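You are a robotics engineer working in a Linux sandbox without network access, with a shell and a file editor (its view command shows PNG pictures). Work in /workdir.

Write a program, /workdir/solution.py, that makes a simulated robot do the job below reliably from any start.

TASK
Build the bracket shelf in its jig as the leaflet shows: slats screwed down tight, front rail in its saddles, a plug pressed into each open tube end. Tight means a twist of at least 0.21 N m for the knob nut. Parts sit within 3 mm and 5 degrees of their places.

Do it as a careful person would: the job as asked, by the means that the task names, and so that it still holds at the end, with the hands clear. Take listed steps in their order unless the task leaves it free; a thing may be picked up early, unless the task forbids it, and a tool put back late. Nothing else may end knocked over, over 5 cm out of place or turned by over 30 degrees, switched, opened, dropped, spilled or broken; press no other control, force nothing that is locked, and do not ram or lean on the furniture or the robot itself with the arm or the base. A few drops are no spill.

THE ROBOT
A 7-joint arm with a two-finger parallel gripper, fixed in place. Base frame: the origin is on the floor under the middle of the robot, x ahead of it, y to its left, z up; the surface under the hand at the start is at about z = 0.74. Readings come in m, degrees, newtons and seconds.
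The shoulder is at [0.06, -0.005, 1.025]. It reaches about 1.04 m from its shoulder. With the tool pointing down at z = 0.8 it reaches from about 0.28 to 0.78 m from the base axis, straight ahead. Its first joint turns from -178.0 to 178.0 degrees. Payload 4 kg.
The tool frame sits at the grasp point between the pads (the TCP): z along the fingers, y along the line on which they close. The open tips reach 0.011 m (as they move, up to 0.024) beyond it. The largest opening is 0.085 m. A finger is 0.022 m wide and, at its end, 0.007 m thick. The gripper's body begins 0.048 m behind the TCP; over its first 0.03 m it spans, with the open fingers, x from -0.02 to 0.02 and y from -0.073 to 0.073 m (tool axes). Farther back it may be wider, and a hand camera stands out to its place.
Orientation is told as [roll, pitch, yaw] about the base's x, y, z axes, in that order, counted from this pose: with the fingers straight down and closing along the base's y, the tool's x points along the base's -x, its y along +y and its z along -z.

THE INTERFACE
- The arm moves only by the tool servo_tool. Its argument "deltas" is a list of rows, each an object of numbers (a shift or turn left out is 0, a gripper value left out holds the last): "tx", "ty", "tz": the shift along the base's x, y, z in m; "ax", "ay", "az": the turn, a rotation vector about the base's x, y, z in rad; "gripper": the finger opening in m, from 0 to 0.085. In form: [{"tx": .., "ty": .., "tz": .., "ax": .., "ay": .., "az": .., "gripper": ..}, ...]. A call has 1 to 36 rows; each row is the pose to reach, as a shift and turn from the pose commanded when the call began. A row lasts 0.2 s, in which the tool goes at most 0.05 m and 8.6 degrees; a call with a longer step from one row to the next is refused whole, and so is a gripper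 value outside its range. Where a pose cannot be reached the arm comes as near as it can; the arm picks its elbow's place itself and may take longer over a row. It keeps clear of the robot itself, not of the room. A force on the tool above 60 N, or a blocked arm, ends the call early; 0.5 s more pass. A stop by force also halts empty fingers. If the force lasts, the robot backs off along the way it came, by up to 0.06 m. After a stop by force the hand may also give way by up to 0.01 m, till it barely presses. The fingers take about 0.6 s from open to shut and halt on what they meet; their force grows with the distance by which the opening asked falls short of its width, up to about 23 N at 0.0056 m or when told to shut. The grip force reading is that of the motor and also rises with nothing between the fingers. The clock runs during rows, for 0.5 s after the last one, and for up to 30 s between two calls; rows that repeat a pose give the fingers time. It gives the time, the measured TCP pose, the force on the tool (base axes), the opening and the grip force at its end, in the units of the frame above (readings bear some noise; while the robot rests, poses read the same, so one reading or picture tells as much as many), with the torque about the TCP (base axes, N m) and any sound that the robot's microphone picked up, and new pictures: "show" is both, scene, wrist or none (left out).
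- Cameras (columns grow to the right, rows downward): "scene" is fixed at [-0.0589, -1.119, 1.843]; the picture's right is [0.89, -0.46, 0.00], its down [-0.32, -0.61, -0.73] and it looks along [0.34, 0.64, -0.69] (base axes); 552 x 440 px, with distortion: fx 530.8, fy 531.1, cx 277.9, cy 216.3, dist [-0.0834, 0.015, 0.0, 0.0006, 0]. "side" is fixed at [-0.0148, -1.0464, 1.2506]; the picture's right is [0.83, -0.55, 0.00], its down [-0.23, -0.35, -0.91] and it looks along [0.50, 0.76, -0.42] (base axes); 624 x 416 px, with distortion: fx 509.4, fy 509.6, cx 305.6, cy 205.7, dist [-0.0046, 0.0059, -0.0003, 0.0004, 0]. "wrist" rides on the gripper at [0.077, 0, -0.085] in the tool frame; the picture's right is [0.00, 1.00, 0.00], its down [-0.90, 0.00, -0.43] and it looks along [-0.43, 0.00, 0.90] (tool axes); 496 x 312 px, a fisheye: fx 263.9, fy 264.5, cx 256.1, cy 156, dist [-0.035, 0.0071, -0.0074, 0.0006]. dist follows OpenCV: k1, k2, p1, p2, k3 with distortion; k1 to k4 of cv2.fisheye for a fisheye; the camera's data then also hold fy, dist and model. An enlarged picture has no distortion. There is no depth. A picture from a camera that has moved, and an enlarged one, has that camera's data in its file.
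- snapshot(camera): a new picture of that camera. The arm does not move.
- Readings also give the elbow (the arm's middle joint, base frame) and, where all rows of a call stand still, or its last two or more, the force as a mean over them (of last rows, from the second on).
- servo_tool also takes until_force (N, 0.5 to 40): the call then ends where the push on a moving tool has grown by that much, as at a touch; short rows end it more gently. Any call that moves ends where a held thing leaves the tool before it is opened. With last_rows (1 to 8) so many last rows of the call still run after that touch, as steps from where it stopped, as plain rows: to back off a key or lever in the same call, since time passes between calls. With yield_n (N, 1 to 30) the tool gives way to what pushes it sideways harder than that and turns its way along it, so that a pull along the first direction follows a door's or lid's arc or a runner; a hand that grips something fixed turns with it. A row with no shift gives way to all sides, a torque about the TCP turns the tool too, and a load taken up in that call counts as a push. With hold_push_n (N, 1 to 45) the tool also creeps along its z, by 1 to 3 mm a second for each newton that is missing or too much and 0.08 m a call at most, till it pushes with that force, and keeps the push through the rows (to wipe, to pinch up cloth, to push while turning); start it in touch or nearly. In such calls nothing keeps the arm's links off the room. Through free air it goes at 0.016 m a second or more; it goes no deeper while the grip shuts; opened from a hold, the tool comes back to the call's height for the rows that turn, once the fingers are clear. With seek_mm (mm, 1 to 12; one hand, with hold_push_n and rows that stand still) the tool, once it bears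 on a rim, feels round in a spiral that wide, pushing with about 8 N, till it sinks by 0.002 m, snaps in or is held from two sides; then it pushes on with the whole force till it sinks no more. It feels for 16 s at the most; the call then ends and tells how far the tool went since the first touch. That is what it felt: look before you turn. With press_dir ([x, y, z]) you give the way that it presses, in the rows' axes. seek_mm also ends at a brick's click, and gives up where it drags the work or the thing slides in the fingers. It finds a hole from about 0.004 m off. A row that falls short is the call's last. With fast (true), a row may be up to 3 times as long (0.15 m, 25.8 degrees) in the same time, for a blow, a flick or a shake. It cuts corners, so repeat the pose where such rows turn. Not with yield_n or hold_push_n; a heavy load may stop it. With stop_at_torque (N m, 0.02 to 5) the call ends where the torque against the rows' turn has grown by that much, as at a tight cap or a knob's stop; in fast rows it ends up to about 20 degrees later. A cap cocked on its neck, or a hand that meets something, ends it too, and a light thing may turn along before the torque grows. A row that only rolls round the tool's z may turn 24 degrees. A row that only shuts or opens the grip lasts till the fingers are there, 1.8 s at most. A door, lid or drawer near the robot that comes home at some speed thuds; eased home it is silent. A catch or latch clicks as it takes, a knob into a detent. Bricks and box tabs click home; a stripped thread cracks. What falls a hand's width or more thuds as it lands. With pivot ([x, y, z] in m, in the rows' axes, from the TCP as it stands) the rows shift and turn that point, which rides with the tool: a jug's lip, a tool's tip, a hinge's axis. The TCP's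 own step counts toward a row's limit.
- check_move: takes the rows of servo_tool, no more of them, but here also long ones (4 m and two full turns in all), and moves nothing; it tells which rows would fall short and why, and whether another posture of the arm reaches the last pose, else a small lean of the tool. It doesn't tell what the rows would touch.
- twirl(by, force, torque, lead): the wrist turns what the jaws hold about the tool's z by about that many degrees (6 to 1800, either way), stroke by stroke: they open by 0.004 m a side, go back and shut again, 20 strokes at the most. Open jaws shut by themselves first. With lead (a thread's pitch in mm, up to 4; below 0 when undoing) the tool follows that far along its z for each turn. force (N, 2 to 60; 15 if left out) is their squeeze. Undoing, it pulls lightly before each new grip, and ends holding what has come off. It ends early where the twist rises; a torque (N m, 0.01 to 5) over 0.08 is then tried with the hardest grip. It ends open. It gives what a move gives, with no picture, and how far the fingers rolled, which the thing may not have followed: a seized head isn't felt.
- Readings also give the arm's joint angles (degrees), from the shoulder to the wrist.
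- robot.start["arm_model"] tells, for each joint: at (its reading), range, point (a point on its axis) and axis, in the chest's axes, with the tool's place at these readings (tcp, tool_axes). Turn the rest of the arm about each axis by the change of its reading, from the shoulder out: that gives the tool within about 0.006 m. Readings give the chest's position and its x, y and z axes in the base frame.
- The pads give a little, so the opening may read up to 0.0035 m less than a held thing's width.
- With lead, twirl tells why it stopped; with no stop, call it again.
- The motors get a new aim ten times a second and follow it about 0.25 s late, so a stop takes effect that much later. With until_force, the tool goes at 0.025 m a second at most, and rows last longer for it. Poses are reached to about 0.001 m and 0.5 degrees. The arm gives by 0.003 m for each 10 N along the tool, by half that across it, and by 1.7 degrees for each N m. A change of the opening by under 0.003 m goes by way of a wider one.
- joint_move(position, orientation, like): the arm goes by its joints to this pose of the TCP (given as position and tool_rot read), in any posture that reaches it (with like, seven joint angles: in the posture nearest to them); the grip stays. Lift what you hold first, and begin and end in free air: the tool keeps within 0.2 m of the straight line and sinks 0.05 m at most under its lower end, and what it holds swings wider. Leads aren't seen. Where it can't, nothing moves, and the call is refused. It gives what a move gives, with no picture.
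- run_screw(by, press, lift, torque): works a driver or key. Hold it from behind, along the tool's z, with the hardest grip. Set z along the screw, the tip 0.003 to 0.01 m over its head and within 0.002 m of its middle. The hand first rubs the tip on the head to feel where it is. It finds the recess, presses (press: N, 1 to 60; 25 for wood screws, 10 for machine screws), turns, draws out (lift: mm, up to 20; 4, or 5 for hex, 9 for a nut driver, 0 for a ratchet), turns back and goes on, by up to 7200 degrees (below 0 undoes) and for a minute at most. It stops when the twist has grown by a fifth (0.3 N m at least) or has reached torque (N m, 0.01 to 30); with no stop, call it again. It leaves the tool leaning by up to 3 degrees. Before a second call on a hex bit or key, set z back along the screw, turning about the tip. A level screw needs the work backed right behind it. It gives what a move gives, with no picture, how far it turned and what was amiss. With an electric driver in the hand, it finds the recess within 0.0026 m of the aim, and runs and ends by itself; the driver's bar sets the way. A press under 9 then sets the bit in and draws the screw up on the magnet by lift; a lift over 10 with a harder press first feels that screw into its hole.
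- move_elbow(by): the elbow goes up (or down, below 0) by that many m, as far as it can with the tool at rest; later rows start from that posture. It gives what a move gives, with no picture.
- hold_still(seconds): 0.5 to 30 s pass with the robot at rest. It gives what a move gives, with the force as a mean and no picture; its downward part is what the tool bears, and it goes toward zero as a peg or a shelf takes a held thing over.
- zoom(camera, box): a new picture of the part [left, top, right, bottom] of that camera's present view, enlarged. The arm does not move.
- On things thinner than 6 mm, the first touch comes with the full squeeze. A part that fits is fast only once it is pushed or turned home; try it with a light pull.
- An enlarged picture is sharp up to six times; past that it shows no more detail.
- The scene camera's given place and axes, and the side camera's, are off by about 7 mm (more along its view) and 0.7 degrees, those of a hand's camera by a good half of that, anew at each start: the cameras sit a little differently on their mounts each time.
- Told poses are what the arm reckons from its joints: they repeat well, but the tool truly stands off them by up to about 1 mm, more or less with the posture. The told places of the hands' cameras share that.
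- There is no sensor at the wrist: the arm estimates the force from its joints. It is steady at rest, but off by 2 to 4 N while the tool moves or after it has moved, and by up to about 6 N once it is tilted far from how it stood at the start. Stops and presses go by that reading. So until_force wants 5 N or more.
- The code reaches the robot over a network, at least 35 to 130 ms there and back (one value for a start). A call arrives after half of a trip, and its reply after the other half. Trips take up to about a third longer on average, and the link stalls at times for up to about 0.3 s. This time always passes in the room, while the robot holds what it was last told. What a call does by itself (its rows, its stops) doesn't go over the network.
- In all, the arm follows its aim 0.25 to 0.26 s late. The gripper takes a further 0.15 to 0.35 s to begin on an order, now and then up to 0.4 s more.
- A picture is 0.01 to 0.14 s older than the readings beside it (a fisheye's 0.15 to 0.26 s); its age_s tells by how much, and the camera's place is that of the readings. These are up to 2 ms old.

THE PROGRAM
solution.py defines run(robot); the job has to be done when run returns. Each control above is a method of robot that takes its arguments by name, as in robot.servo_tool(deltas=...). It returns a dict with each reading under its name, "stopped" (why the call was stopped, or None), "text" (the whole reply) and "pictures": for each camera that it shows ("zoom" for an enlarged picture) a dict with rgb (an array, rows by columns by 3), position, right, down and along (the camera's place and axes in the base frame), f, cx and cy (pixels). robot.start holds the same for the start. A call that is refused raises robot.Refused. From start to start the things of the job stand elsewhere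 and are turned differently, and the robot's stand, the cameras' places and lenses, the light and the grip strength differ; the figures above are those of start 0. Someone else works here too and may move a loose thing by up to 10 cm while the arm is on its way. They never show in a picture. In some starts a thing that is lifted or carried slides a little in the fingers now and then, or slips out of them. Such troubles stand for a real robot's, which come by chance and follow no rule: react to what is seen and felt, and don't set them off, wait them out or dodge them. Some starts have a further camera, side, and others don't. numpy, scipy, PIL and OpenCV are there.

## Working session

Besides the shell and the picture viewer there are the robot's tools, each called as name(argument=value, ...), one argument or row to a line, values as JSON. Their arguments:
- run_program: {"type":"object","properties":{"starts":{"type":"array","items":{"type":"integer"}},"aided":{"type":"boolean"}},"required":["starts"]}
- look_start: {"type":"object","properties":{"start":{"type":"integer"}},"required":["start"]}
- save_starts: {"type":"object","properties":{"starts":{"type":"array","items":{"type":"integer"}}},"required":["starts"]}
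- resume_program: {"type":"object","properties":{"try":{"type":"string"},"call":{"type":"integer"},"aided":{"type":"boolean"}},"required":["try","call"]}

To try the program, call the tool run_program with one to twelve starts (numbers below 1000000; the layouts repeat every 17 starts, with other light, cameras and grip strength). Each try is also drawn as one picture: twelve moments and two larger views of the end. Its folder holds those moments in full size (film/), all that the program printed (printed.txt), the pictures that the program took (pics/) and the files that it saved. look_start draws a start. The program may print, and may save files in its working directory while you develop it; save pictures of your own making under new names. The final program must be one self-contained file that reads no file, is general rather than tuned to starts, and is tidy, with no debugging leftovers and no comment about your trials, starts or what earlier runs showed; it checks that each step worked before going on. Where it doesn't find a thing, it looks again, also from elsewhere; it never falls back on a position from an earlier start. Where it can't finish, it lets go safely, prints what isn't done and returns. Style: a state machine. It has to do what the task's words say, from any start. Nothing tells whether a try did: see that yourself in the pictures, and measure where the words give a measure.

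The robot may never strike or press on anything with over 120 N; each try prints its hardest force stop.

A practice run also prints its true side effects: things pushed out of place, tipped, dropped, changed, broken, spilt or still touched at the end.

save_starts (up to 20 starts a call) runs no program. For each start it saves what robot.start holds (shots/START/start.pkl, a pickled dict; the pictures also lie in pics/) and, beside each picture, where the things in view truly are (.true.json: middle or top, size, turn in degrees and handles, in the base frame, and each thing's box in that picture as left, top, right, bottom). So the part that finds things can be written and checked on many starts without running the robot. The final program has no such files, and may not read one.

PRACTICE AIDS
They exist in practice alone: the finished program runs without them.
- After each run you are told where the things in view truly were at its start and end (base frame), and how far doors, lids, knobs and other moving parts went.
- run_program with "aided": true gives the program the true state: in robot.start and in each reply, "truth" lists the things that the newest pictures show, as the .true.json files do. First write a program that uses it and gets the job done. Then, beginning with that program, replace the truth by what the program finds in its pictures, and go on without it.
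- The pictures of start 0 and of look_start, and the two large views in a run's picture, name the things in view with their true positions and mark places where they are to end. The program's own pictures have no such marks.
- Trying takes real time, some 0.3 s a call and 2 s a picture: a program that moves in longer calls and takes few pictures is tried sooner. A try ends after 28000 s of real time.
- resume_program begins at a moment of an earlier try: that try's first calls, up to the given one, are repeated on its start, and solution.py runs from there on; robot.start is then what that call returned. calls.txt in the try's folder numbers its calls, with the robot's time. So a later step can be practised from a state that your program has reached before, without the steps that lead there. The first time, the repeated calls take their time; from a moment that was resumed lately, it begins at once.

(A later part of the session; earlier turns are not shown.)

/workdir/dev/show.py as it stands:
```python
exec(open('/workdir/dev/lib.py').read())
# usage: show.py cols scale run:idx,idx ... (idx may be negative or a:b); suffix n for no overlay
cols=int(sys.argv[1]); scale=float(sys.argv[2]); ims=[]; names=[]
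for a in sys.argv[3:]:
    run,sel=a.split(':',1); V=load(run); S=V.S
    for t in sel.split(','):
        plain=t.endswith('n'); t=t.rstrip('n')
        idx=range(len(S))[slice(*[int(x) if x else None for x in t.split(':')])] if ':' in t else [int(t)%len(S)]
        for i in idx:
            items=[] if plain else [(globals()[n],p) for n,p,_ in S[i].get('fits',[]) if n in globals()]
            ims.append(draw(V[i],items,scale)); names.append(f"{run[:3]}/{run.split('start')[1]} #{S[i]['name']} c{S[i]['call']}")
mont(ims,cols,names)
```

```bash
cd /workdir; cat src/d_vision.py src/a_geometry.py
```

```text
# ---------------------------------------------------------------- seeing

OPPONENTS = np.array([[1 / 3, 1 / 3, 1 / 3], [1.5, -1.5, 0], [0, 1.5, -1.5]], np.float32)
BRIGHTER, WARMER, LESS_RED = np.array([1, 0, 0.0]), np.array([0, 0.7, 0.7]), np.array([0.3, -0.9, 0.3])


class View:
    """A picture with the place of its camera, and the hand that shows in it."""

    def __init__(self, picture, camera, hand=None):
        self.picture, self.camera, self.hand = picture, camera, hand
        self.rgb = cv2.GaussianBlur(picture["rgb"].astype(np.float32), (0, 0), 0.7)
        self.colours = self.rgb @ OPPONENTS.T
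        self.focal = np.array([picture["f"], picture.get("fy", picture["f"])])

    def pixels(self, points, camera=None):
        local = apply(inv(self.camera if camera is None else camera), points)
        flat = local[..., :2] / np.maximum(local[..., 2:], 1e-3)
        radius = np.maximum(norm(flat, axis=-1, keepdims=True), 1e-9)
        if self.picture.get("model") == "fisheye":
            angle = np.minimum(np.arctan(radius), 1.3)
            flat = flat / radius * angle * np.polyval([*self.picture["dist"][::-1], 1], angle ** 2)
        elif "dist" in self.picture:
            flat = flat * np.polyval([*self.picture["dist"][1::-1], 1], np.minimum(radius, 1) ** 2)
        return flat * self.focal + [self.picture["cx"], self.picture["cy"]]

    def shows(self, points, things=()):
        """Whether points are in the picture and not behind the hand or one of the things."""
        pixels = self.pixels(points)
        shown = (pixels > 3).all(axis=1) & (pixels < np.array(self.rgb.shape[1::-1]) - 4).all(axis=1)
        for thing in filter(None, (self.hand, *things)):
            shown[shown] = ~thing.hides(points[shown], self.camera[:3, 3])
        return shown

    def silhouette(self, things, spacing=0.04, margin=0):
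        """The pixels that the things cover, with a margin."""
        mask = np.zeros(self.rgb.shape[:2], np.uint8)
        for thing in things:
            for piece in thing.shape.pieces(spacing):
                pixels = np.clip(self.pixels(apply(thing.place, piece)), -9999, 9999)
                cv2.fillConvexPoly(mask, cv2.convexHull((16 * pixels).astype(np.int32)), 1, shift=4)
        return cv2.dilate(mask, np.ones((2 * margin + 1,) * 2)) > 0

    @staticmethod
    def sample(image, pixels):
        return cv2.remap(image, pixels.astype(np.float32), None, cv2.INTER_LINEAR, borderMode=cv2.BORDER_REPLICATE)

    def contrasts(self, frame, steps):
        """How much the colour changes along a frame's x, across a strip at each of some steps from its origin."""
        points = np.stack(np.meshgrid((-1.2 * MM, 1.2 * MM), steps, np.linspace(-6, 6, 5) * MM, indexing="ij"), axis=-1)
        points = apply(frame, np.stack([points[..., 0] + points[..., 1], points[..., 2], 0 * points[..., 2]], axis=-1))
        before, after = (self.sample(self.colours, self.pixels(side)).mean(axis=1) for side in points)
        return norm(after - before, axis=1) * self.shows(points[0, :, 2])

    def edges_near(self, pixels, normals, reach, tones):
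        """How far along its normal each pixel's best edge lies, and how strong that is.

        A tone is the change of colour expected across the edge; with a zero tone any change counts.
        """
        steps = np.arange(-int(reach) - 2, int(reach) + 2.1, 0.5)
        line = pixels[:, None] + steps[:, None] * normals[:, None]
        along = normals[:, None, ::-1] * [-1, 1]
        profile = np.mean([self.sample(self.colours, line + k * along) for k in range(-2, 3)], axis=0)
        change, steps = profile[:, 2:] - profile[:, :-2], steps[1:-1]
        slope = np.where(tones.any(axis=1)[:, None], np.einsum("nsc,nc->ns", change, tones), norm(change, axis=2))
        middle = slope[:, 1:-1]
        peaks = np.where((middle >= slope[:, 2:]) & (middle > slope[:, :-2]), np.maximum(middle, 0), 0)
        best = (peaks * np.exp(-0.5 * (steps[1:-1] / reach) ** 2)).argmax(axis=1)
        rows = np.arange(len(pixels))
        before, peak, after = slope[rows, best], slope[rows, best + 1], slope[rows, best + 2]
        fraction = np.clip(0.25 * (before - after) / np.minimum(before - 2 * peak + after, -1e-6), -0.25, 0.25)
        return steps[best + 1] + fraction, peaks[rows, best]


class Match:
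    """The edges of a shape at a place, paired with the edges found near them in one view."""

    def __init__(self, view, shape, place, reach, tone, things):
        eye = apply(inv(place), view.camera[:3, 3])
        edges = shape.edges
        point, n1, n2, radius, hole = edges[:, :3], edges[:, 3:6], edges[:, 6:9], edges[:, 9:10], edges[:, 10] > 0
        way = (eye - point) / norm(eye - point, axis=1)[:, None]
        face1, face2 = (n1 * way).sum(axis=1)[:, None], (n2 * way).sum(axis=1)[:, None]
        outline = ((face1 > 0) != (face2 > 0))[:, 0]
        normal = np.where(outline[:, None], n1 * np.abs(face2) + n2 * np.abs(face1), n1 + n2)
        normal /= norm(normal, axis=1)[:, None]
        contour = point + radius * (normal - n1 - n2)
        seen = np.where(hole, face1[:, 0] > 0.2, np.maximum(face1, face2)[:, 0] > 0)
        seen[seen] = ~shape.hides((point + 0.3 * MM * (n1 + n2))[seen], eye)
        seen[seen] = view.shows(apply(place, contour[seen]), things)

        self.view, self.points, self.count = view, contour[seen], int(seen.sum())
        if not self.count:
            return
        n1, n2, hole = n1[seen], n2[seen], hole[seen]
        outline = outline[seen] & ~shape.hides((point + 0.5 * MM * normal - 0.05 * way)[seen], eye)
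        pixels = view.pixels(apply(place, self.points))
        along = view.pixels(apply(place, self.points + MM * np.cross(n1, n2))) - pixels
        outward = view.pixels(apply(place, self.points + MM * np.where(hole[:, None], n2, normal[seen]))) - pixels
        self.normals = along[:, ::-1] * [-1, 1] / np.maximum(norm(along, axis=1), 1e-6)[:, None]
        self.normals *= np.where((self.normals * outward).sum(axis=1) < 0, -1, 1)[:, None]
        self.scale = view.focal[0] / np.median(norm(eye - self.points, axis=1))
        tones = np.where(hole[:, None], -BRIGHTER, outline[:, None] * tone)
        offsets, strength = view.edges_near(pixels, self.normals, max(2.0, reach * self.scale), tones)
        self.found = pixels + offsets[:, None] * self.normals
        self.importance = np.where(hole, 2.0, np.where(outline, 1.0, 0.3))
        self.clear = np.clip((strength - 1.5) / 5, 0, 1)

    def misses(self, place, camera=None):
        return ((self.view.pixels(apply(place, self.points), camera) - self.found) * self.normals).sum(axis=1)

    def agreement(self, place):
        """For each edge sample, how clearly an edge is seen right there."""
        return self.clear * (np.abs(self.misses(place)) < 0.8 + 0.5 * MM * self.scale)


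def fit_edges(views, shape, place, doubt, reaches, tone=np.zeros(3), things=(), axes=None, mount_doubt=None):
    """Moves a shape from a guessed place onto its edges in the views.

    doubt is how far the guess may be off along and about the given axes or its own (mm, degrees);
    reaches are how far (mm) edges are sought, round by round. With mount_doubt the cameras are also
    corrected, all alike. Gives the place, the share of edges that agree, and that correction.
    """
    spread = np.r_[doubt, np.zeros(6) if mount_doubt is None else mount_doubt] * np.tile(np.repeat([MM, np.pi / 180], 3), 2)
    free = np.flatnonzero(spread)
    told, axes = [view.camera for view in views], place if axes is None else axes

    def unpack(values):
        motion = np.zeros(12)
        motion[free] = values * spread[free]
        return axes @ screw(motion[:6]) @ inv(axes) @ place, screw(motion[6:])

    def misses(values):
        moved, mount = unpack(values)
        return np.concatenate([match.misses(moved, camera @ mount) for match, camera in matches])

    values = np.zeros(len(free))
    for reach in reaches:
        moved, mount = unpack(values)
        for view, camera in zip(views, told):
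            view.camera = camera @ mount
        matches = [(Match(view, shape, moved, reach * MM, tone, things), camera) for view, camera in zip(views, told)]
        matches = [pair for pair in matches if pair[0].count > 10]
        if not matches:
            return place, 0.0, np.eye(4)
        importance, clear, scale = (np.concatenate([np.broadcast_to(getattr(match, name), match.count) for match, _ in matches])
                                    for name in ("importance", "clear", "scale"))
        softness = np.maximum(0.6, reach * MM * scale / 4)
        changes = [misses(values + 0.01 * step) - misses(values) for step in np.eye(len(free))]
        slope = np.reshape(changes, (len(free), len(clear))).T / 0.01
        for _ in range(6):
            miss = misses(values)
            weight = 0.1 * importance * clear / (softness ** 2 + miss ** 2)
            values = values - np.linalg.solve(slope.T * weight @ slope + np.eye(len(free)), slope.T @ (weight * miss) + values)
    moved, mount = unpack(values)
    for view, camera in zip(views, told):
        view.camera = camera @ mount
    return moved, importance @ np.concatenate([match.agreement(moved) for match, _ in matches]) / importance.sum(), mount


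def slid_along(views, shape, place, tone=np.zeros(3), things=()):
    """Long edges fit wherever a shape lies along them; gives the place along them that is clearly best borne out, or else the given one."""
    def borne_out(trial):
        matches = [Match(view, shape, trial, 2 * MM, tone, things) for view in views]
        return sum(match.importance @ (match.agreement(trial) - 0.3) for match in matches if match.count)

    lengthwise = np.eye(3)[np.ptp(shape.corners, axis=0) > 0.1]
    trials = [place @ pose(slide * axis) for axis in lengthwise for slide in np.arange(-0.1, 0.101, 0.004)]
    return max([place, *trials], key=lambda trial: borne_out(trial) + 10 * (trial is place))


def ramp(values, low, high):
    """-1 at low and +1 at high."""
    return np.clip(2 * (values - low) / (high - low) - 1, -1, 1)


def tints(rgb):
    """Brightness, redness and yellowness on log scales."""
    logs = np.log(rgb + 8)
    return np.stack([logs.mean(axis=-1), logs[..., 0] - logs[..., 1], logs[..., 1] - logs[..., 2]], axis=-1)


class Plan:
    """Views laid together into a map of tints, seen from above, at a height over a frame's floor."""

    def __init__(self, views, frame, area, height, cell, things=()):
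        self.frame, self.cell = frame, cell
        self.xs, self.ys = np.arange(area[0], area[1], cell), np.arange(area[2], area[3], cell)
        points = apply(frame, np.stack(np.meshgrid(self.xs, self.ys, height, indexing="ij"), axis=-1).reshape(-1, 3))
        size = len(self.xs), len(self.ys)
        total, weights = np.zeros((*size, 3)), np.zeros((*size, 1))
        for view in views:
            weight = view.shows(points, things) / (norm(points[:, :2] - view.camera[:2, 3], axis=1) + 0.1) ** 6
            total += weight.reshape(weights.shape) * tints(view.sample(view.rgb, view.pixels(points).reshape(*size, 2)))
            weights += weight.reshape(weights.shape)
        self.seen, self.tints = weights[..., 0] > 0, total / np.maximum(weights, 1e-9)

    def search(self, cue, shape, rest, turns, band=0.006):
        """The likeliest places of a shape that lies as rest says, with their scores, best first.

        cue tells from a tint how much it is the shape's (-1 to 1). A score is near 1 where the
        shape's footprint is filled with that tint and the tint ends there.
        """
        corners = apply(rest, shape.corners)
        size = int((norm(corners[:, :2], axis=1).max() + 2 * band) / self.cell) + 1
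        steps, levels = np.arange(-size, size + 1) * self.cell, np.linspace(*np.percentile(corners[:, 2], [0, 100]), 7)
        distance = shape.distance(apply(inv(rest), np.stack(np.meshgrid(steps, steps, levels, indexing="ij"), axis=-1))).min(axis=2)
        inside, outside = distance <= 1e-6, (distance > band) & (distance < 2 * band)
        kernel = (0.6 * inside / inside.sum() - 0.4 * outside / outside.sum()).astype(np.float32)
        evidence = (self.seen * cue(self.tints)).astype(np.float32)
        scores, angles = np.full(evidence.shape, -np.inf), np.zeros(evidence.shape)
        for angle in turns:
            turned = cv2.warpAffine(kernel, cv2.getRotationMatrix2D((size, size), float(angle), 1), kernel.shape)
            score = cv2.filter2D(evidence, -1, turned, borderType=cv2.BORDER_CONSTANT)
            angles[score > scores], scores = angle, np.maximum(scores, score)
        peaks = np.argwhere((scores >= cv2.dilate(scores, np.ones((9, 9)))) & (scores > 0.2))
        found = [(scores[i, j], self.frame @ shift(self.xs[i], self.ys[j]) @ turn("z", angles[i, j]) @ rest) for i, j in peaks]
        return sorted(found, key=lambda pair: -pair[0])[:40]


def cover(view, evidence, shape, place):
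    """Slides and turns a shape on its plane until its silhouette takes in the most evidence; gives that sum and the place."""
    def taken_in(trial):
        return evidence[view.silhouette([Thing(shape, trial)], spacing=1)].sum()

    best, middle = (taken_in(place), place), shape.corners.mean(axis=0)
    for size in np.repeat([4, 2, 1, 0.5], 3):
        steps = [screw(size * np.array([4 * MM * x, 4 * MM * y, 0, 0, 0, 0.025 * spin]))
                 for x, y, spin in itertools.product((-1, 0, 1), repeat=3)]
        best = max(((taken_in(trial), trial) for trial in (best[1] @ about(middle, step) for step in steps)),
                   key=lambda pair: pair[0])
    return best


def support(views, evidences, points, things):
    """How well the views' evidence (for or against, pixel by pixel) bears out that a part is at each of some points."""
    found = np.array([map_coordinates(evidence, view.pixels(points).T[::-1], order=1) for view, evidence in zip(views, evidences)])
    likely = (found > 0).sum(axis=0) >= min(2, len(views) - 1)
    for view, row in zip(views, found):
        row[likely] *= view.shows(points[likely], things)
    inside = np.zeros(len(points))
    for thing in things:
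        inside[likely] += thing.distance(points[likely]) < -2 * MM
    return np.where(likely, found.sum(axis=0) / (np.abs(found).sum(axis=0) + 1) - 0.3 * inside, np.clip(found.min(axis=0), -0.3, 0))


class Hull:
    """A block of space, with the support for a part being at each point of it."""

    def __init__(self, views, evidences, frame, low, high, cell, things):
        self.frame, self.low, self.cell = frame, np.asarray(low), cell
        self.grid = np.stack(np.meshgrid(*map(np.arange, low, high, [cell] * 3), indexing="ij"), axis=-1)
        slabs = np.array_split(apply(frame, self.grid.reshape(-1, 3)), 10)
        self.values = np.concatenate([support(views, evidences, slab, things) for slab in slabs]).reshape(self.grid.shape[:3])
        self.random = np.random.default_rng(0)

    def clear(self, thing):
        """Takes the space round a thing out of the search."""
        self.values[thing.distance(apply(self.frame, self.grid)) < 0.012] = -0.3

    def scores(self, core, middles, turns):
        cells = (core @ turns.transpose(0, 2, 1) + middles[:, None] - self.low) / self.cell
        return map_coordinates(self.values, cells.reshape(-1, 3).T, order=1, cval=-1).reshape(len(middles), -1).mean(axis=1)

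    def score(self, core, place):
        """The mean support for the core points of a shape at a place."""
        local = inv(self.frame) @ place
        return self.scores(core, local[None, :3, 3], local[None, :3, :3])[0]

    def search(self, core, count, trials=1500):
        """So many differing places, however turned, at which the core points are best supported; with their scores, best first."""
        centre, random = core.mean(axis=0), self.random
        core = core - centre
        size = norm(core, axis=1).max()
        levers = [norm(np.delete(core, axis, 1), axis=1).max() for axis in range(3)]
        seeds = self.grid.reshape(-1, 3)[np.argsort(self.values, axis=None)[-trials:]]
        turns = Rotation.random(trials, random_state=random).as_matrix()
        middles, scores = seeds - 0.8 * np.einsum("nij,nj->ni", turns, random.choice(core, trials)), np.full(trials, -np.inf)
        for number, reach in enumerate(np.geomspace(0.4 * size, 0.25 * self.cell, 90)):
            if number % 15 == 14:
                kept = np.resize(np.argsort(-scores)[:len(scores) // 2], int(0.75 * len(scores)))
                middles, turns, scores = middles[kept], turns[kept], scores[kept]
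            moves = random.normal(0, reach, (len(scores), 6)) * (random.random((len(scores), 6)) < 0.4)
            pivots = random.choice(core, len(scores))
            tried_turns = turns @ Rotation.from_rotvec(moves[:, 3:] / levers).as_matrix()
            tried_middles = middles + np.einsum("nij,nj->ni", turns, moves[:, :3] + pivots) - np.einsum("nij,nj->ni", tried_turns, pivots)
            tried = self.scores(core, tried_middles, tried_turns)
            better = tried > scores
            middles[better], turns[better], scores[better] = tried_middles[better], tried_turns[better], tried[better]
        found = []
        for index in np.argsort(-scores):
            place = self.frame @ pose(middles[index], turns[index]) @ pose(-centre)
            if len(found) < count and all(apart(place, other)[1] > 10 for _, other in found):
                found.append((scores[index], place))
        return found


"""Builds the bracket shelf in its jig, in the order that the leaflet shows.

The hand camera finds the jig and the parts by fitting their shapes to its pictures. Every
grasp and journey is planned against those shapes, and every step is checked by touch and by
sight before the state machine at the end of this file goes on to the next.
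"""
import contextlib
import enum
import itertools

import cv2
import numpy as np
from scipy.ndimage import map_coordinates
from scipy.spatial.transform import Rotation

MM = 0.001
UP = np.array([0, 0, 1.0])
inv = np.linalg.inv
norm = np.linalg.norm


class Setback(Exception):
    """A step did not go as it should; the message says what was seen or felt."""


class Refusal(Setback):
    """The robot refused a call, and nothing moved."""


# ---------------------------------------------------------------- poses (4 x 4 matrices)

def pose(position=(0, 0, 0), rotation=np.eye(3)):
    result = np.eye(4)
    result[:3, :3], result[:3, 3] = rotation, position
    return result


def shift(x=0.0, y=0.0, z=0.0):
    return pose((x, y, z))


def screw(motion):
    """The pose given by a shift and a rotation vector."""
    return pose(motion[:3], cv2.Rodrigues(np.array(motion[3:], float))[0])


def turn(axis, degrees):
    return screw(np.radians(degrees) * np.eye(6)[3 + "xyz".index(axis)])


def apply(frame, points):
    return np.asarray(points) @ frame[:3, :3].T + frame[:3, 3]


def rotation_between(start, end):
    return Rotation.from_matrix(end[:3, :3] @ start[:3, :3].T).as_rotvec()


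def apart(first, second):
    """The distance and the angle in degrees between two poses."""
    return norm(first[:3, 3] - second[:3, 3]), np.degrees(norm(rotation_between(first, second)))


def between(start, end, step, degrees):
    """Evenly spaced poses on the straight way from start (left out) to end."""
    distance, angle = apart(start, end)
    count = max(1, int(np.ceil(max(distance / step, angle / degrees))))
    way, swing = end[:3, 3] - start[:3, 3], rotation_between(start, end)
    return [pose(start[:3, 3] + share * way, cv2.Rodrigues(share * swing)[0] @ start[:3, :3])
            for share in np.arange(1, count + 1) / count]


def raised(frame, height):
    return shift(z=height) @ frame


def spun(frame, count):
    """A frame in each of so many even turns about its z."""
    return [frame @ turn("z", 360 * k / count) for k in range(count)]


def about(point, motion):
    """A motion carried out about a point instead of the origin."""
    return pose(point) @ motion @ pose(-np.asarray(point))
```

```bash
cd /workdir; cat src/e_motion.py; sed -n 1,178p src/b_shapes.py | grep -n -i -A6 "^PLUG\|^RAIL" | cut -c1-170 | head -60
```

```text
# ---------------------------------------------------------------- moving

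class Arm:
    """The robot's controls in terms of poses; keeps track of the pose commanded and of what is held."""

    def __init__(self, robot):
        self.robot, self.planner = robot, Planner(robot.start)
        self.reading = robot.start
        self.aim = self.tool
        self.held = self.grasp = None       # the thing in the fingers, and the tool's pose in its frame
        self.lens, self.mount_error = robot.start["pictures"]["wrist"], np.eye(4)
        self.camera_offsets, self.heard, self.shut = [], "", False

    @property
    def tool(self):
        turned = Rotation.from_euler("xyz", self.reading["tool_rot"], degrees=True).as_matrix()
        return pose(self.reading["position"], turned) @ LEVEL_READING

    @property
    def joints(self):
        return np.array(self.reading["joint angles"])

    @property
    def opening(self):
        return self.reading["gripper_width"]

    @property
    def upward_force(self):
        """The force that pushes the tool up, as a mean if the tool has rested."""
        return self.reading.get("mean force", self.reading["ft_force"])[2]

    def balls(self, opening=None):
        """The balls that fill the hand and what it holds."""
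        balls = hand_balls(self.opening if opening is None else opening)
        if self.held is None:
            return balls
        load = apply(inv(self.grasp), self.held.shape.points(0.025))
        return np.vstack([balls, np.c_[load, np.zeros(len(load))]])

    def call(self, control, **arguments):
        try:
            reply = getattr(self.robot, control)(**arguments)
        except self.robot.Refused as refusal:
            raise Refusal(f"{control} was refused: {refusal}") from None
        if "position" in reply:
            self.reading = reply
        self.heard += " ".join(line for line in reply["text"].splitlines() if line.startswith("heard"))
        if self.held and (self.opening < 0.008 or "left the tool" in (reply.get("stopped") or "")):
            name, self.held, self.aim = self.held.kind.name, None, self.tool
            raise Setback(f"the {name} slipped out of the fingers")
        return reply

    def follow(self, poses, **options):
        """Sends poses as rows; tells whether the tool went all the way."""
        opening = options.pop("opening", None)
        for first in range(0, len(poses), 36):
            part = poses[first:first + 36]
            rows = [dict(zip(("tx", "ty", "tz", "ax", "ay", "az"),
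                             np.r_[tool[:3, 3] - self.aim[:3, 3], rotation_between(self.aim, tool)].tolist()))
                    for tool in part]
            if opening is not None:
                rows = [dict(row, gripper=float(opening)) for row in rows]
            reply = self.call("servo_tool", deltas=rows, **options)
            if reply["stopped"] or "short" in reply["text"]:
                self.aim = self.tool
                return False
            self.aim = part[-1]
        return True

    def line(self, goal, step=0.025, rest=0):
        """Goes straight to a pose through free air."""
        if not self.follow(between(self.aim, goal, step, 6) + [goal] * rest):
            raise Setback(f"a move ended early: {self.reading['stopped'] or 'out of reach'}")

    def settle(self, goal):
        """Goes to a pose and takes out what the arm falls short of it."""
        self.line(goal, step=0.01, rest=1)
        distance, angle = apart(self.tool, goal)
        if distance > MM or angle > 0.4:
            self.aim = self.tool
            self.line(goal, rest=1)

    def feel(self, goal, force, step=0.005):
        """Goes straight towards a pose until it meets that force; tells whether it did."""
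        return not self.follow(between(self.aim, goal, step, 3), until_force=force)

    def short_of(self, goal, way):
        """How far the tool stands before a pose, along a direction."""
        return (goal[:3, 3] - self.tool[:3, 3]) @ way

    def open_to(self, opening):
        self.shut = opening == 0
        self.follow([self.aim], opening=opening)

    def swing(self, tool, joints):
        """Goes by the joints to a pose and posture."""
        angles = Rotation.from_matrix((tool @ LEVEL_READING)[:3, :3]).as_euler("xyz", degrees=True)
        reply = self.call("joint_move", position=tool[:3, 3].tolist(), orientation=angles.tolist(), like=joints.tolist())
        self.aim = self.tool if reply["stopped"] else tool
        if reply["stopped"]:
            raise Setback(f"a journey ended early: {reply['stopped']}")

    def travel(self, goal, joints, things, risk):
        """Goes around the things to a pose and posture; tells whether there was a way."""
        for refusals in range(4):
            routes = self.planner.routes(self.joints, joints, self.balls(), things, risk if self.held else None)
            route = next(itertools.islice(routes, refusals, None), None)
            if route is None:
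                break
            legs = [leg for start, end in zip([self.joints, *route], route) for leg in self.planner.legs(start, end)]
            with contextlib.suppress(Refusal):
                for leg in legs:
                    self.swing(goal if leg is legs[-1] else self.planner.kinematics.forward(leg)[0][0], leg)
                return True
        return False

    def look(self, points=None):
        """A view from the hand: enlarged to take in some points, or else the whole picture."""
        self.follow([self.aim])
        if points is None:
            picture = self.call("snapshot", camera="wrist")["pictures"]["wrist"]
        else:
            whole = View(self.lens, self.tool @ MOUNT @ self.mount_error)
            pixels, size = whole.pixels(np.asarray(points)), np.array(whole.rgb.shape[1::-1])
            half = np.minimum(max(np.ptp(pixels, axis=0).max() / 2 + 8, 42), size / 2 - 1)
            middle = np.clip((pixels.min(axis=0) + pixels.max(axis=0)) / 2, half, size - half)
            box = np.r_[middle - half, middle + half].round().astype(int).tolist()
            picture = self.call("zoom", camera="wrist", box=box)["pictures"]["zoom"]
        camera = camera_place(picture)
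        self.camera_offsets.append(camera[:3, 3] - (self.tool @ MOUNT)[:3, 3])
        camera = pose(-np.median(self.camera_offsets, axis=0)) @ camera
        self.aim = camera @ inv(MOUNT)
        return View(picture, camera @ self.mount_error, Thing(hand_shape(self.opening + 2 * MM), self.aim))


def camera_place(picture):
    axes = np.array([picture["right"], picture["down"], picture["along"]]).T
    return pose(picture["position"], Rotation.from_matrix(axes).as_matrix())


def viewpoint(target, distance, yaw, lean=0.0):
    """The tool's pose that has the camera look at a point (in target's frame) from above, its top towards yaw."""
    return target @ turn("z", yaw) @ turn("y", lean) @ shift(z=distance) @ turn("z", -90) @ DOWN @ inv(MOUNT)


127:RAIL_ENDS = [shift(x=side * 139 * MM, z=12.5 * MM) @ turn("y", side * 90) for side in (1, -1)]
128:RAIL = Shape([(-139, 139, -12.5, 12.5, 0, 25, 1.5)], [square_hole(end, 10.5) for end in RAIL_ENDS], bars=True)
129-
130-# A plug's frame is under its cap, where the tube's end comes to lie; a knob's is under its hub.
131:PLUG = Shape([(-12.2, 12.2, -12.2, 12.2, 0, 10.9, 1.4), (-8.6, 8.6, -8.6, 8.6, -14, 0, 1)]
132-             + [(-half, half, -half, half, z - 1.4, z, 0.3) for half, z in ((10.2, -3.2), (10.2, -7), (9.4, -10.9))], spacing=1.2)
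133-KNOB = Shape([(-11, 11, -11, 11, 11, 20, 0), (-7, 7, -7, 7, 0.5, 11, 0)],
134-             star_rims() + [round_hole(shift(z=20.3 * MM), 2.9), round_end(turn("x", 180), 10, 1)], box_edges=False)
135-
136-# In the jig's frame: the bench with the walls at its left and back, and the free bench top.
137-BENCH = Shape([(-320, 380, -600, 600, -50, 0, 0)], spacing=500)
```

```bash
cd /workdir; for s in 73 72 68; do echo == $s; grep -E "^zig|setback" runs/052_start$s/printed.txt | cut -c1-170 | head -14; done; R73=$(ls -d runs/052_start73); timeout 200 python3 dev/show.py 4 0.8 052_start73:32n,35n,38n,41n,44n,47n,50n,56n 052_start72:31n,34n,37n 052_start68:35n 2>&1 | tail -3
```

```text
== 73
zig 0 dy 0 dz 0 R slide 1.2 lat -1.3 ag 1.00 err [-0.1  0.2  0. ] [0.1 0.1 0.1] gap 1.5 c 129  32
zig 1.5 dy 0 dz 0 R slide -26.2 lat -1.9 ag 0.99 err [-0.1  0.   0.6] [ 1.4 -0.4 -2.2] gap 8.0 c 107  35
zig 0 dy 1 dz 0 R slide -17.4 lat -1.2 ag 0.99 err [-0.   1.  -0.6] [ 0.1  0.4 -1.9] gap 8.0 c 100  38
zig 0 dy -1 dz 0 R slide -8.4 lat -2.5 ag 1.00 err [-0.4  0.8  0.4] [-0.  -0.1 -0.9] gap 8.5 c 85  41
zig 1.5 dy 2 dz 0 L slide -2.5 lat -0.6 ag 1.00 err [ 0.1  0.5 -0.2] [ 0.5 -1.2 -0.5] gap 2.5 c 114  44
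zig 1.5 dy -2 dz 0 R slide 4.5 lat -2.6 ag 1.00 err [0.6 0.6 0.4] [0.6 0.7 0.1] gap 1.5 c 110  47
zig 0 dy 1.7 dz 0 L slide 1.7 lat -0.2 ag 1.00 err [ 0.6  0.  -0. ] [ 0.9 -0.6  0.4] gap 11.0 c 132  50
setback the plug slipped out of the fingers
zig 1.5 dy 3 dz 0 R slide -3.1 lat -1.1 ag 1.00 err [-0.4 -0.3 -0.1] [-0.9 -0.7  0.8] gap 1.5 c 134  56
zig 1.5 dy -3 dz 0 R slide -32.5 lat -0.7 ag 0.71 err [-0.4 -0.1  0.3] [-0.2 -0.5  0.2] gap 8.5 c 70  59
zig 0 dy 0 dz 2 R slide -45.1 lat 2.6 ag 0.40 err [ 0.1 -0.2  0.5] [ 0.2 -0.6  0.3] gap 8.5 c 76  62
zig 0 dy 0 dz -2 R slide -66.9 lat 0.6 ag 0.30 err [0.1 0.3 0.8] [ 0.5 -0.2  0.5] gap 8.5 c 95  65
zig 1.5 dy 1 dz 2 R slide -47.9 lat 2.6 ag 0.36 err [-0.1  0.1  0.5] [-0.1 -0.2  0.5] gap 8.5 c 81  68
zig 1.5 dy -1 dz -2 R slide -69.2 lat 0.7 ag 0.25 err [-0.7 -0.3 -0. ] [-0.5 -0.  -0.3] gap 8.5 c 92  71
== 72
zig 0 dy 0 dz 0 R slide 0.6 lat -1.7 ag 1.00 err [0.4 0.  0.3] [ 0.3 -0.  -0.2] gap 3.0 c 81  31
zig 1.5 dy 0 dz 0 L slide 0.1 lat -0.1 ag 1.00 err [ 0.5 -0.4  0. ] [ 0.8 -0.4  0.1] gap 2.0 c 79  34
zig 0 dy 1 dz 0 L slide 0.6 lat -0.8 ag 0.99 err [ 0.6 -0.3  0.2] [ 0.5 -0.6  0.2] gap 5.5 c 82  37
zig 0 dy -1 dz 0 R slide -0.4 lat -2.0 ag 1.00 err [-0.2 -0.4 -0.2] [ 0.1 -0.1  0.4] gap 2.0 c 91  40
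zig 1.5 dy 2 dz 0 R slide -25.1 lat -1.3 ag 0.26 err [-0.1  0.  -0.6] [11.7  0.3 -1.6] gap 1.5 c 16 heard: snap 43
zig 1.5 dy -2 dz 0 R slide -45.1 lat 2.5 ag 0.35 err [0.  0.6 0.1] [ 3.   0.5 -1.3] gap 1.0 c 62  46
zig 0 dy 1.7 dz 0 R slide -47.8 lat -1.5 ag 0.45 err [-0.1  0.3 -0.2] [-0.3  0.4 -0.5] gap 8.0 c 85  49
zig 0 dy -1.7 dz 0 R slide -48.5 lat 1.3 ag 0.58 err [ 0.2 -0.2 -0.2] [ 0.3 -0.6 -0.4] gap 8.5 c 65  52
zig 1.5 dy 3 dz 0 R slide -49.6 lat 0.8 ag 0.59 err [-0.3 -0.8 -0.3] [ 0.2 -0.3 -0.1] gap 8.0 c 75  55
zig 1.5 dy -3 dz 0 R slide -49.2 lat -0.1 ag 0.58 err [-0.4 -0.8  0.1] [-0.1 -0.8  0.3] gap 8.0 c 64  58
zig 0 dy 0 dz 2 R slide -48.8 lat 0.1 ag 0.54 err [-0.5  0.2  0.1] [0.4 0.8 0.2] gap 8.0 c 81  61
zig 0 dy 0 dz -2 R slide -54.4 lat 0.4 ag 0.47 err [-0.   0.1 -0. ] [0.  0.1 0.2] gap 8.0 c 66  64
zig 1.5 dy 1 dz 2 R slide -50.2 lat -0.1 ag 0.53 err [ 0.2 -0.8  0.1] [ 0.3 -0.7  0.3] gap 8.0 c 81  67
zig 1.5 dy -1 dz -2 R slide -55.0 lat -0.1 ag 0.47 err [ 0.1 -0.1 -0.5] [0.2 0.  0.1] gap 8.0 c 71  70
== 68
zig 0 dy 0 dz 0 R slide 1.4 lat -0.9 ag 1.00 err [-0.1  0.  -0.4] [ 0.2 -0.1  0.1] gap 1.0 c 130  35
zig 1.5 dy 0 dz 0 R slide -24.9 lat -1.2 ag 0.32 err [ 0.5 -0.1 -0.3] [12.6  0.5 -1.7] gap 1.5 c 53 heard: snap 38
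zig 0 dy 1 dz 0 R slide -49.4 lat -1.1 ag 0.16 err [ 0.2 -0.5 -0.7] [ 0.2 -0.3 -1.9] gap 1.0 c 82  41
zig 0 dy -1 dz 0 R slide -74.1 lat -1.1 ag 0.14 err [ 0.3 -0.   0.5] [ 0.4 -0.1 -0.4] gap 1.0 c 80  44
zig 1.5 dy 2 dz 0 R slide -98.8 lat -0.3 ag 0.20 err [ 0.2 -0.3 -0.4] [-0.2  0.  -0.4] gap 1.0 c 71  47
zig 1.5 dy -2 dz 0 R slide -123.3 lat -1.2 ag 0.18 err [ 0.  -0.4 -0.5] [ 0.9 -0.1  0.2] gap 1.0 c 63  50
zig 0 dy 1.7 dz 0 R slide -135.7 lat -3.2 ag 0.20 err [-0.4  0.  -0.1] [ 0.2 -0.2 -0.2] gap 1.0 c 61  53
zig 0 dy -1.7 dz 0 R slide -151.5 lat -1.3 ag 0.15 err [ 0.6  0.  -0.1] [-0.4 -0.   0.5] gap 1.0 c 73  56
zig 1.5 dy 3 dz 0 R slide -176.3 lat -0.7 ag 0.21 err [ 0.5 -0.  -0.5] [ 0.3 -0.1 -0.1] gap 1.0 c 67  59
zig 1.5 dy -3 dz 0 R slide -181.6 lat -1.3 ag 0.22 err [-0.4 -0.4  0. ] [-0.6 -0.3  0.1] gap 1.0 c 73  62
zig 0 dy 0 dz 2 R slide -206.1 lat -0.9 ag 0.22 err [ 0.4 -0.3  0.3] [-0.  -0.3 -0.2] gap 1.0 c 79  65
zig 0 dy 0 dz -2 R slide -231.0 lat -0.4 ag 0.23 err [ 8.6  3.3 -2.7] [22.2 -3.2 -4.3] gap 1.0 c 60  68
zig 1.5 dy 1 dz 2 R slide -227.7 lat -0.6 ag 0.20 err [11.7 -0.3 -1.9] [25.6 -5.6 -3.6] gap 1.0 c 23 heard: pop 71
zig 1.5 dy -1 dz -2 R slide -208.4 lat 2.9 ag 0.17 err [-0.8  0.2 -0. ] [-0.8  0.2 -0.1] gap 8.0 c 63 heard: snap 74
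```

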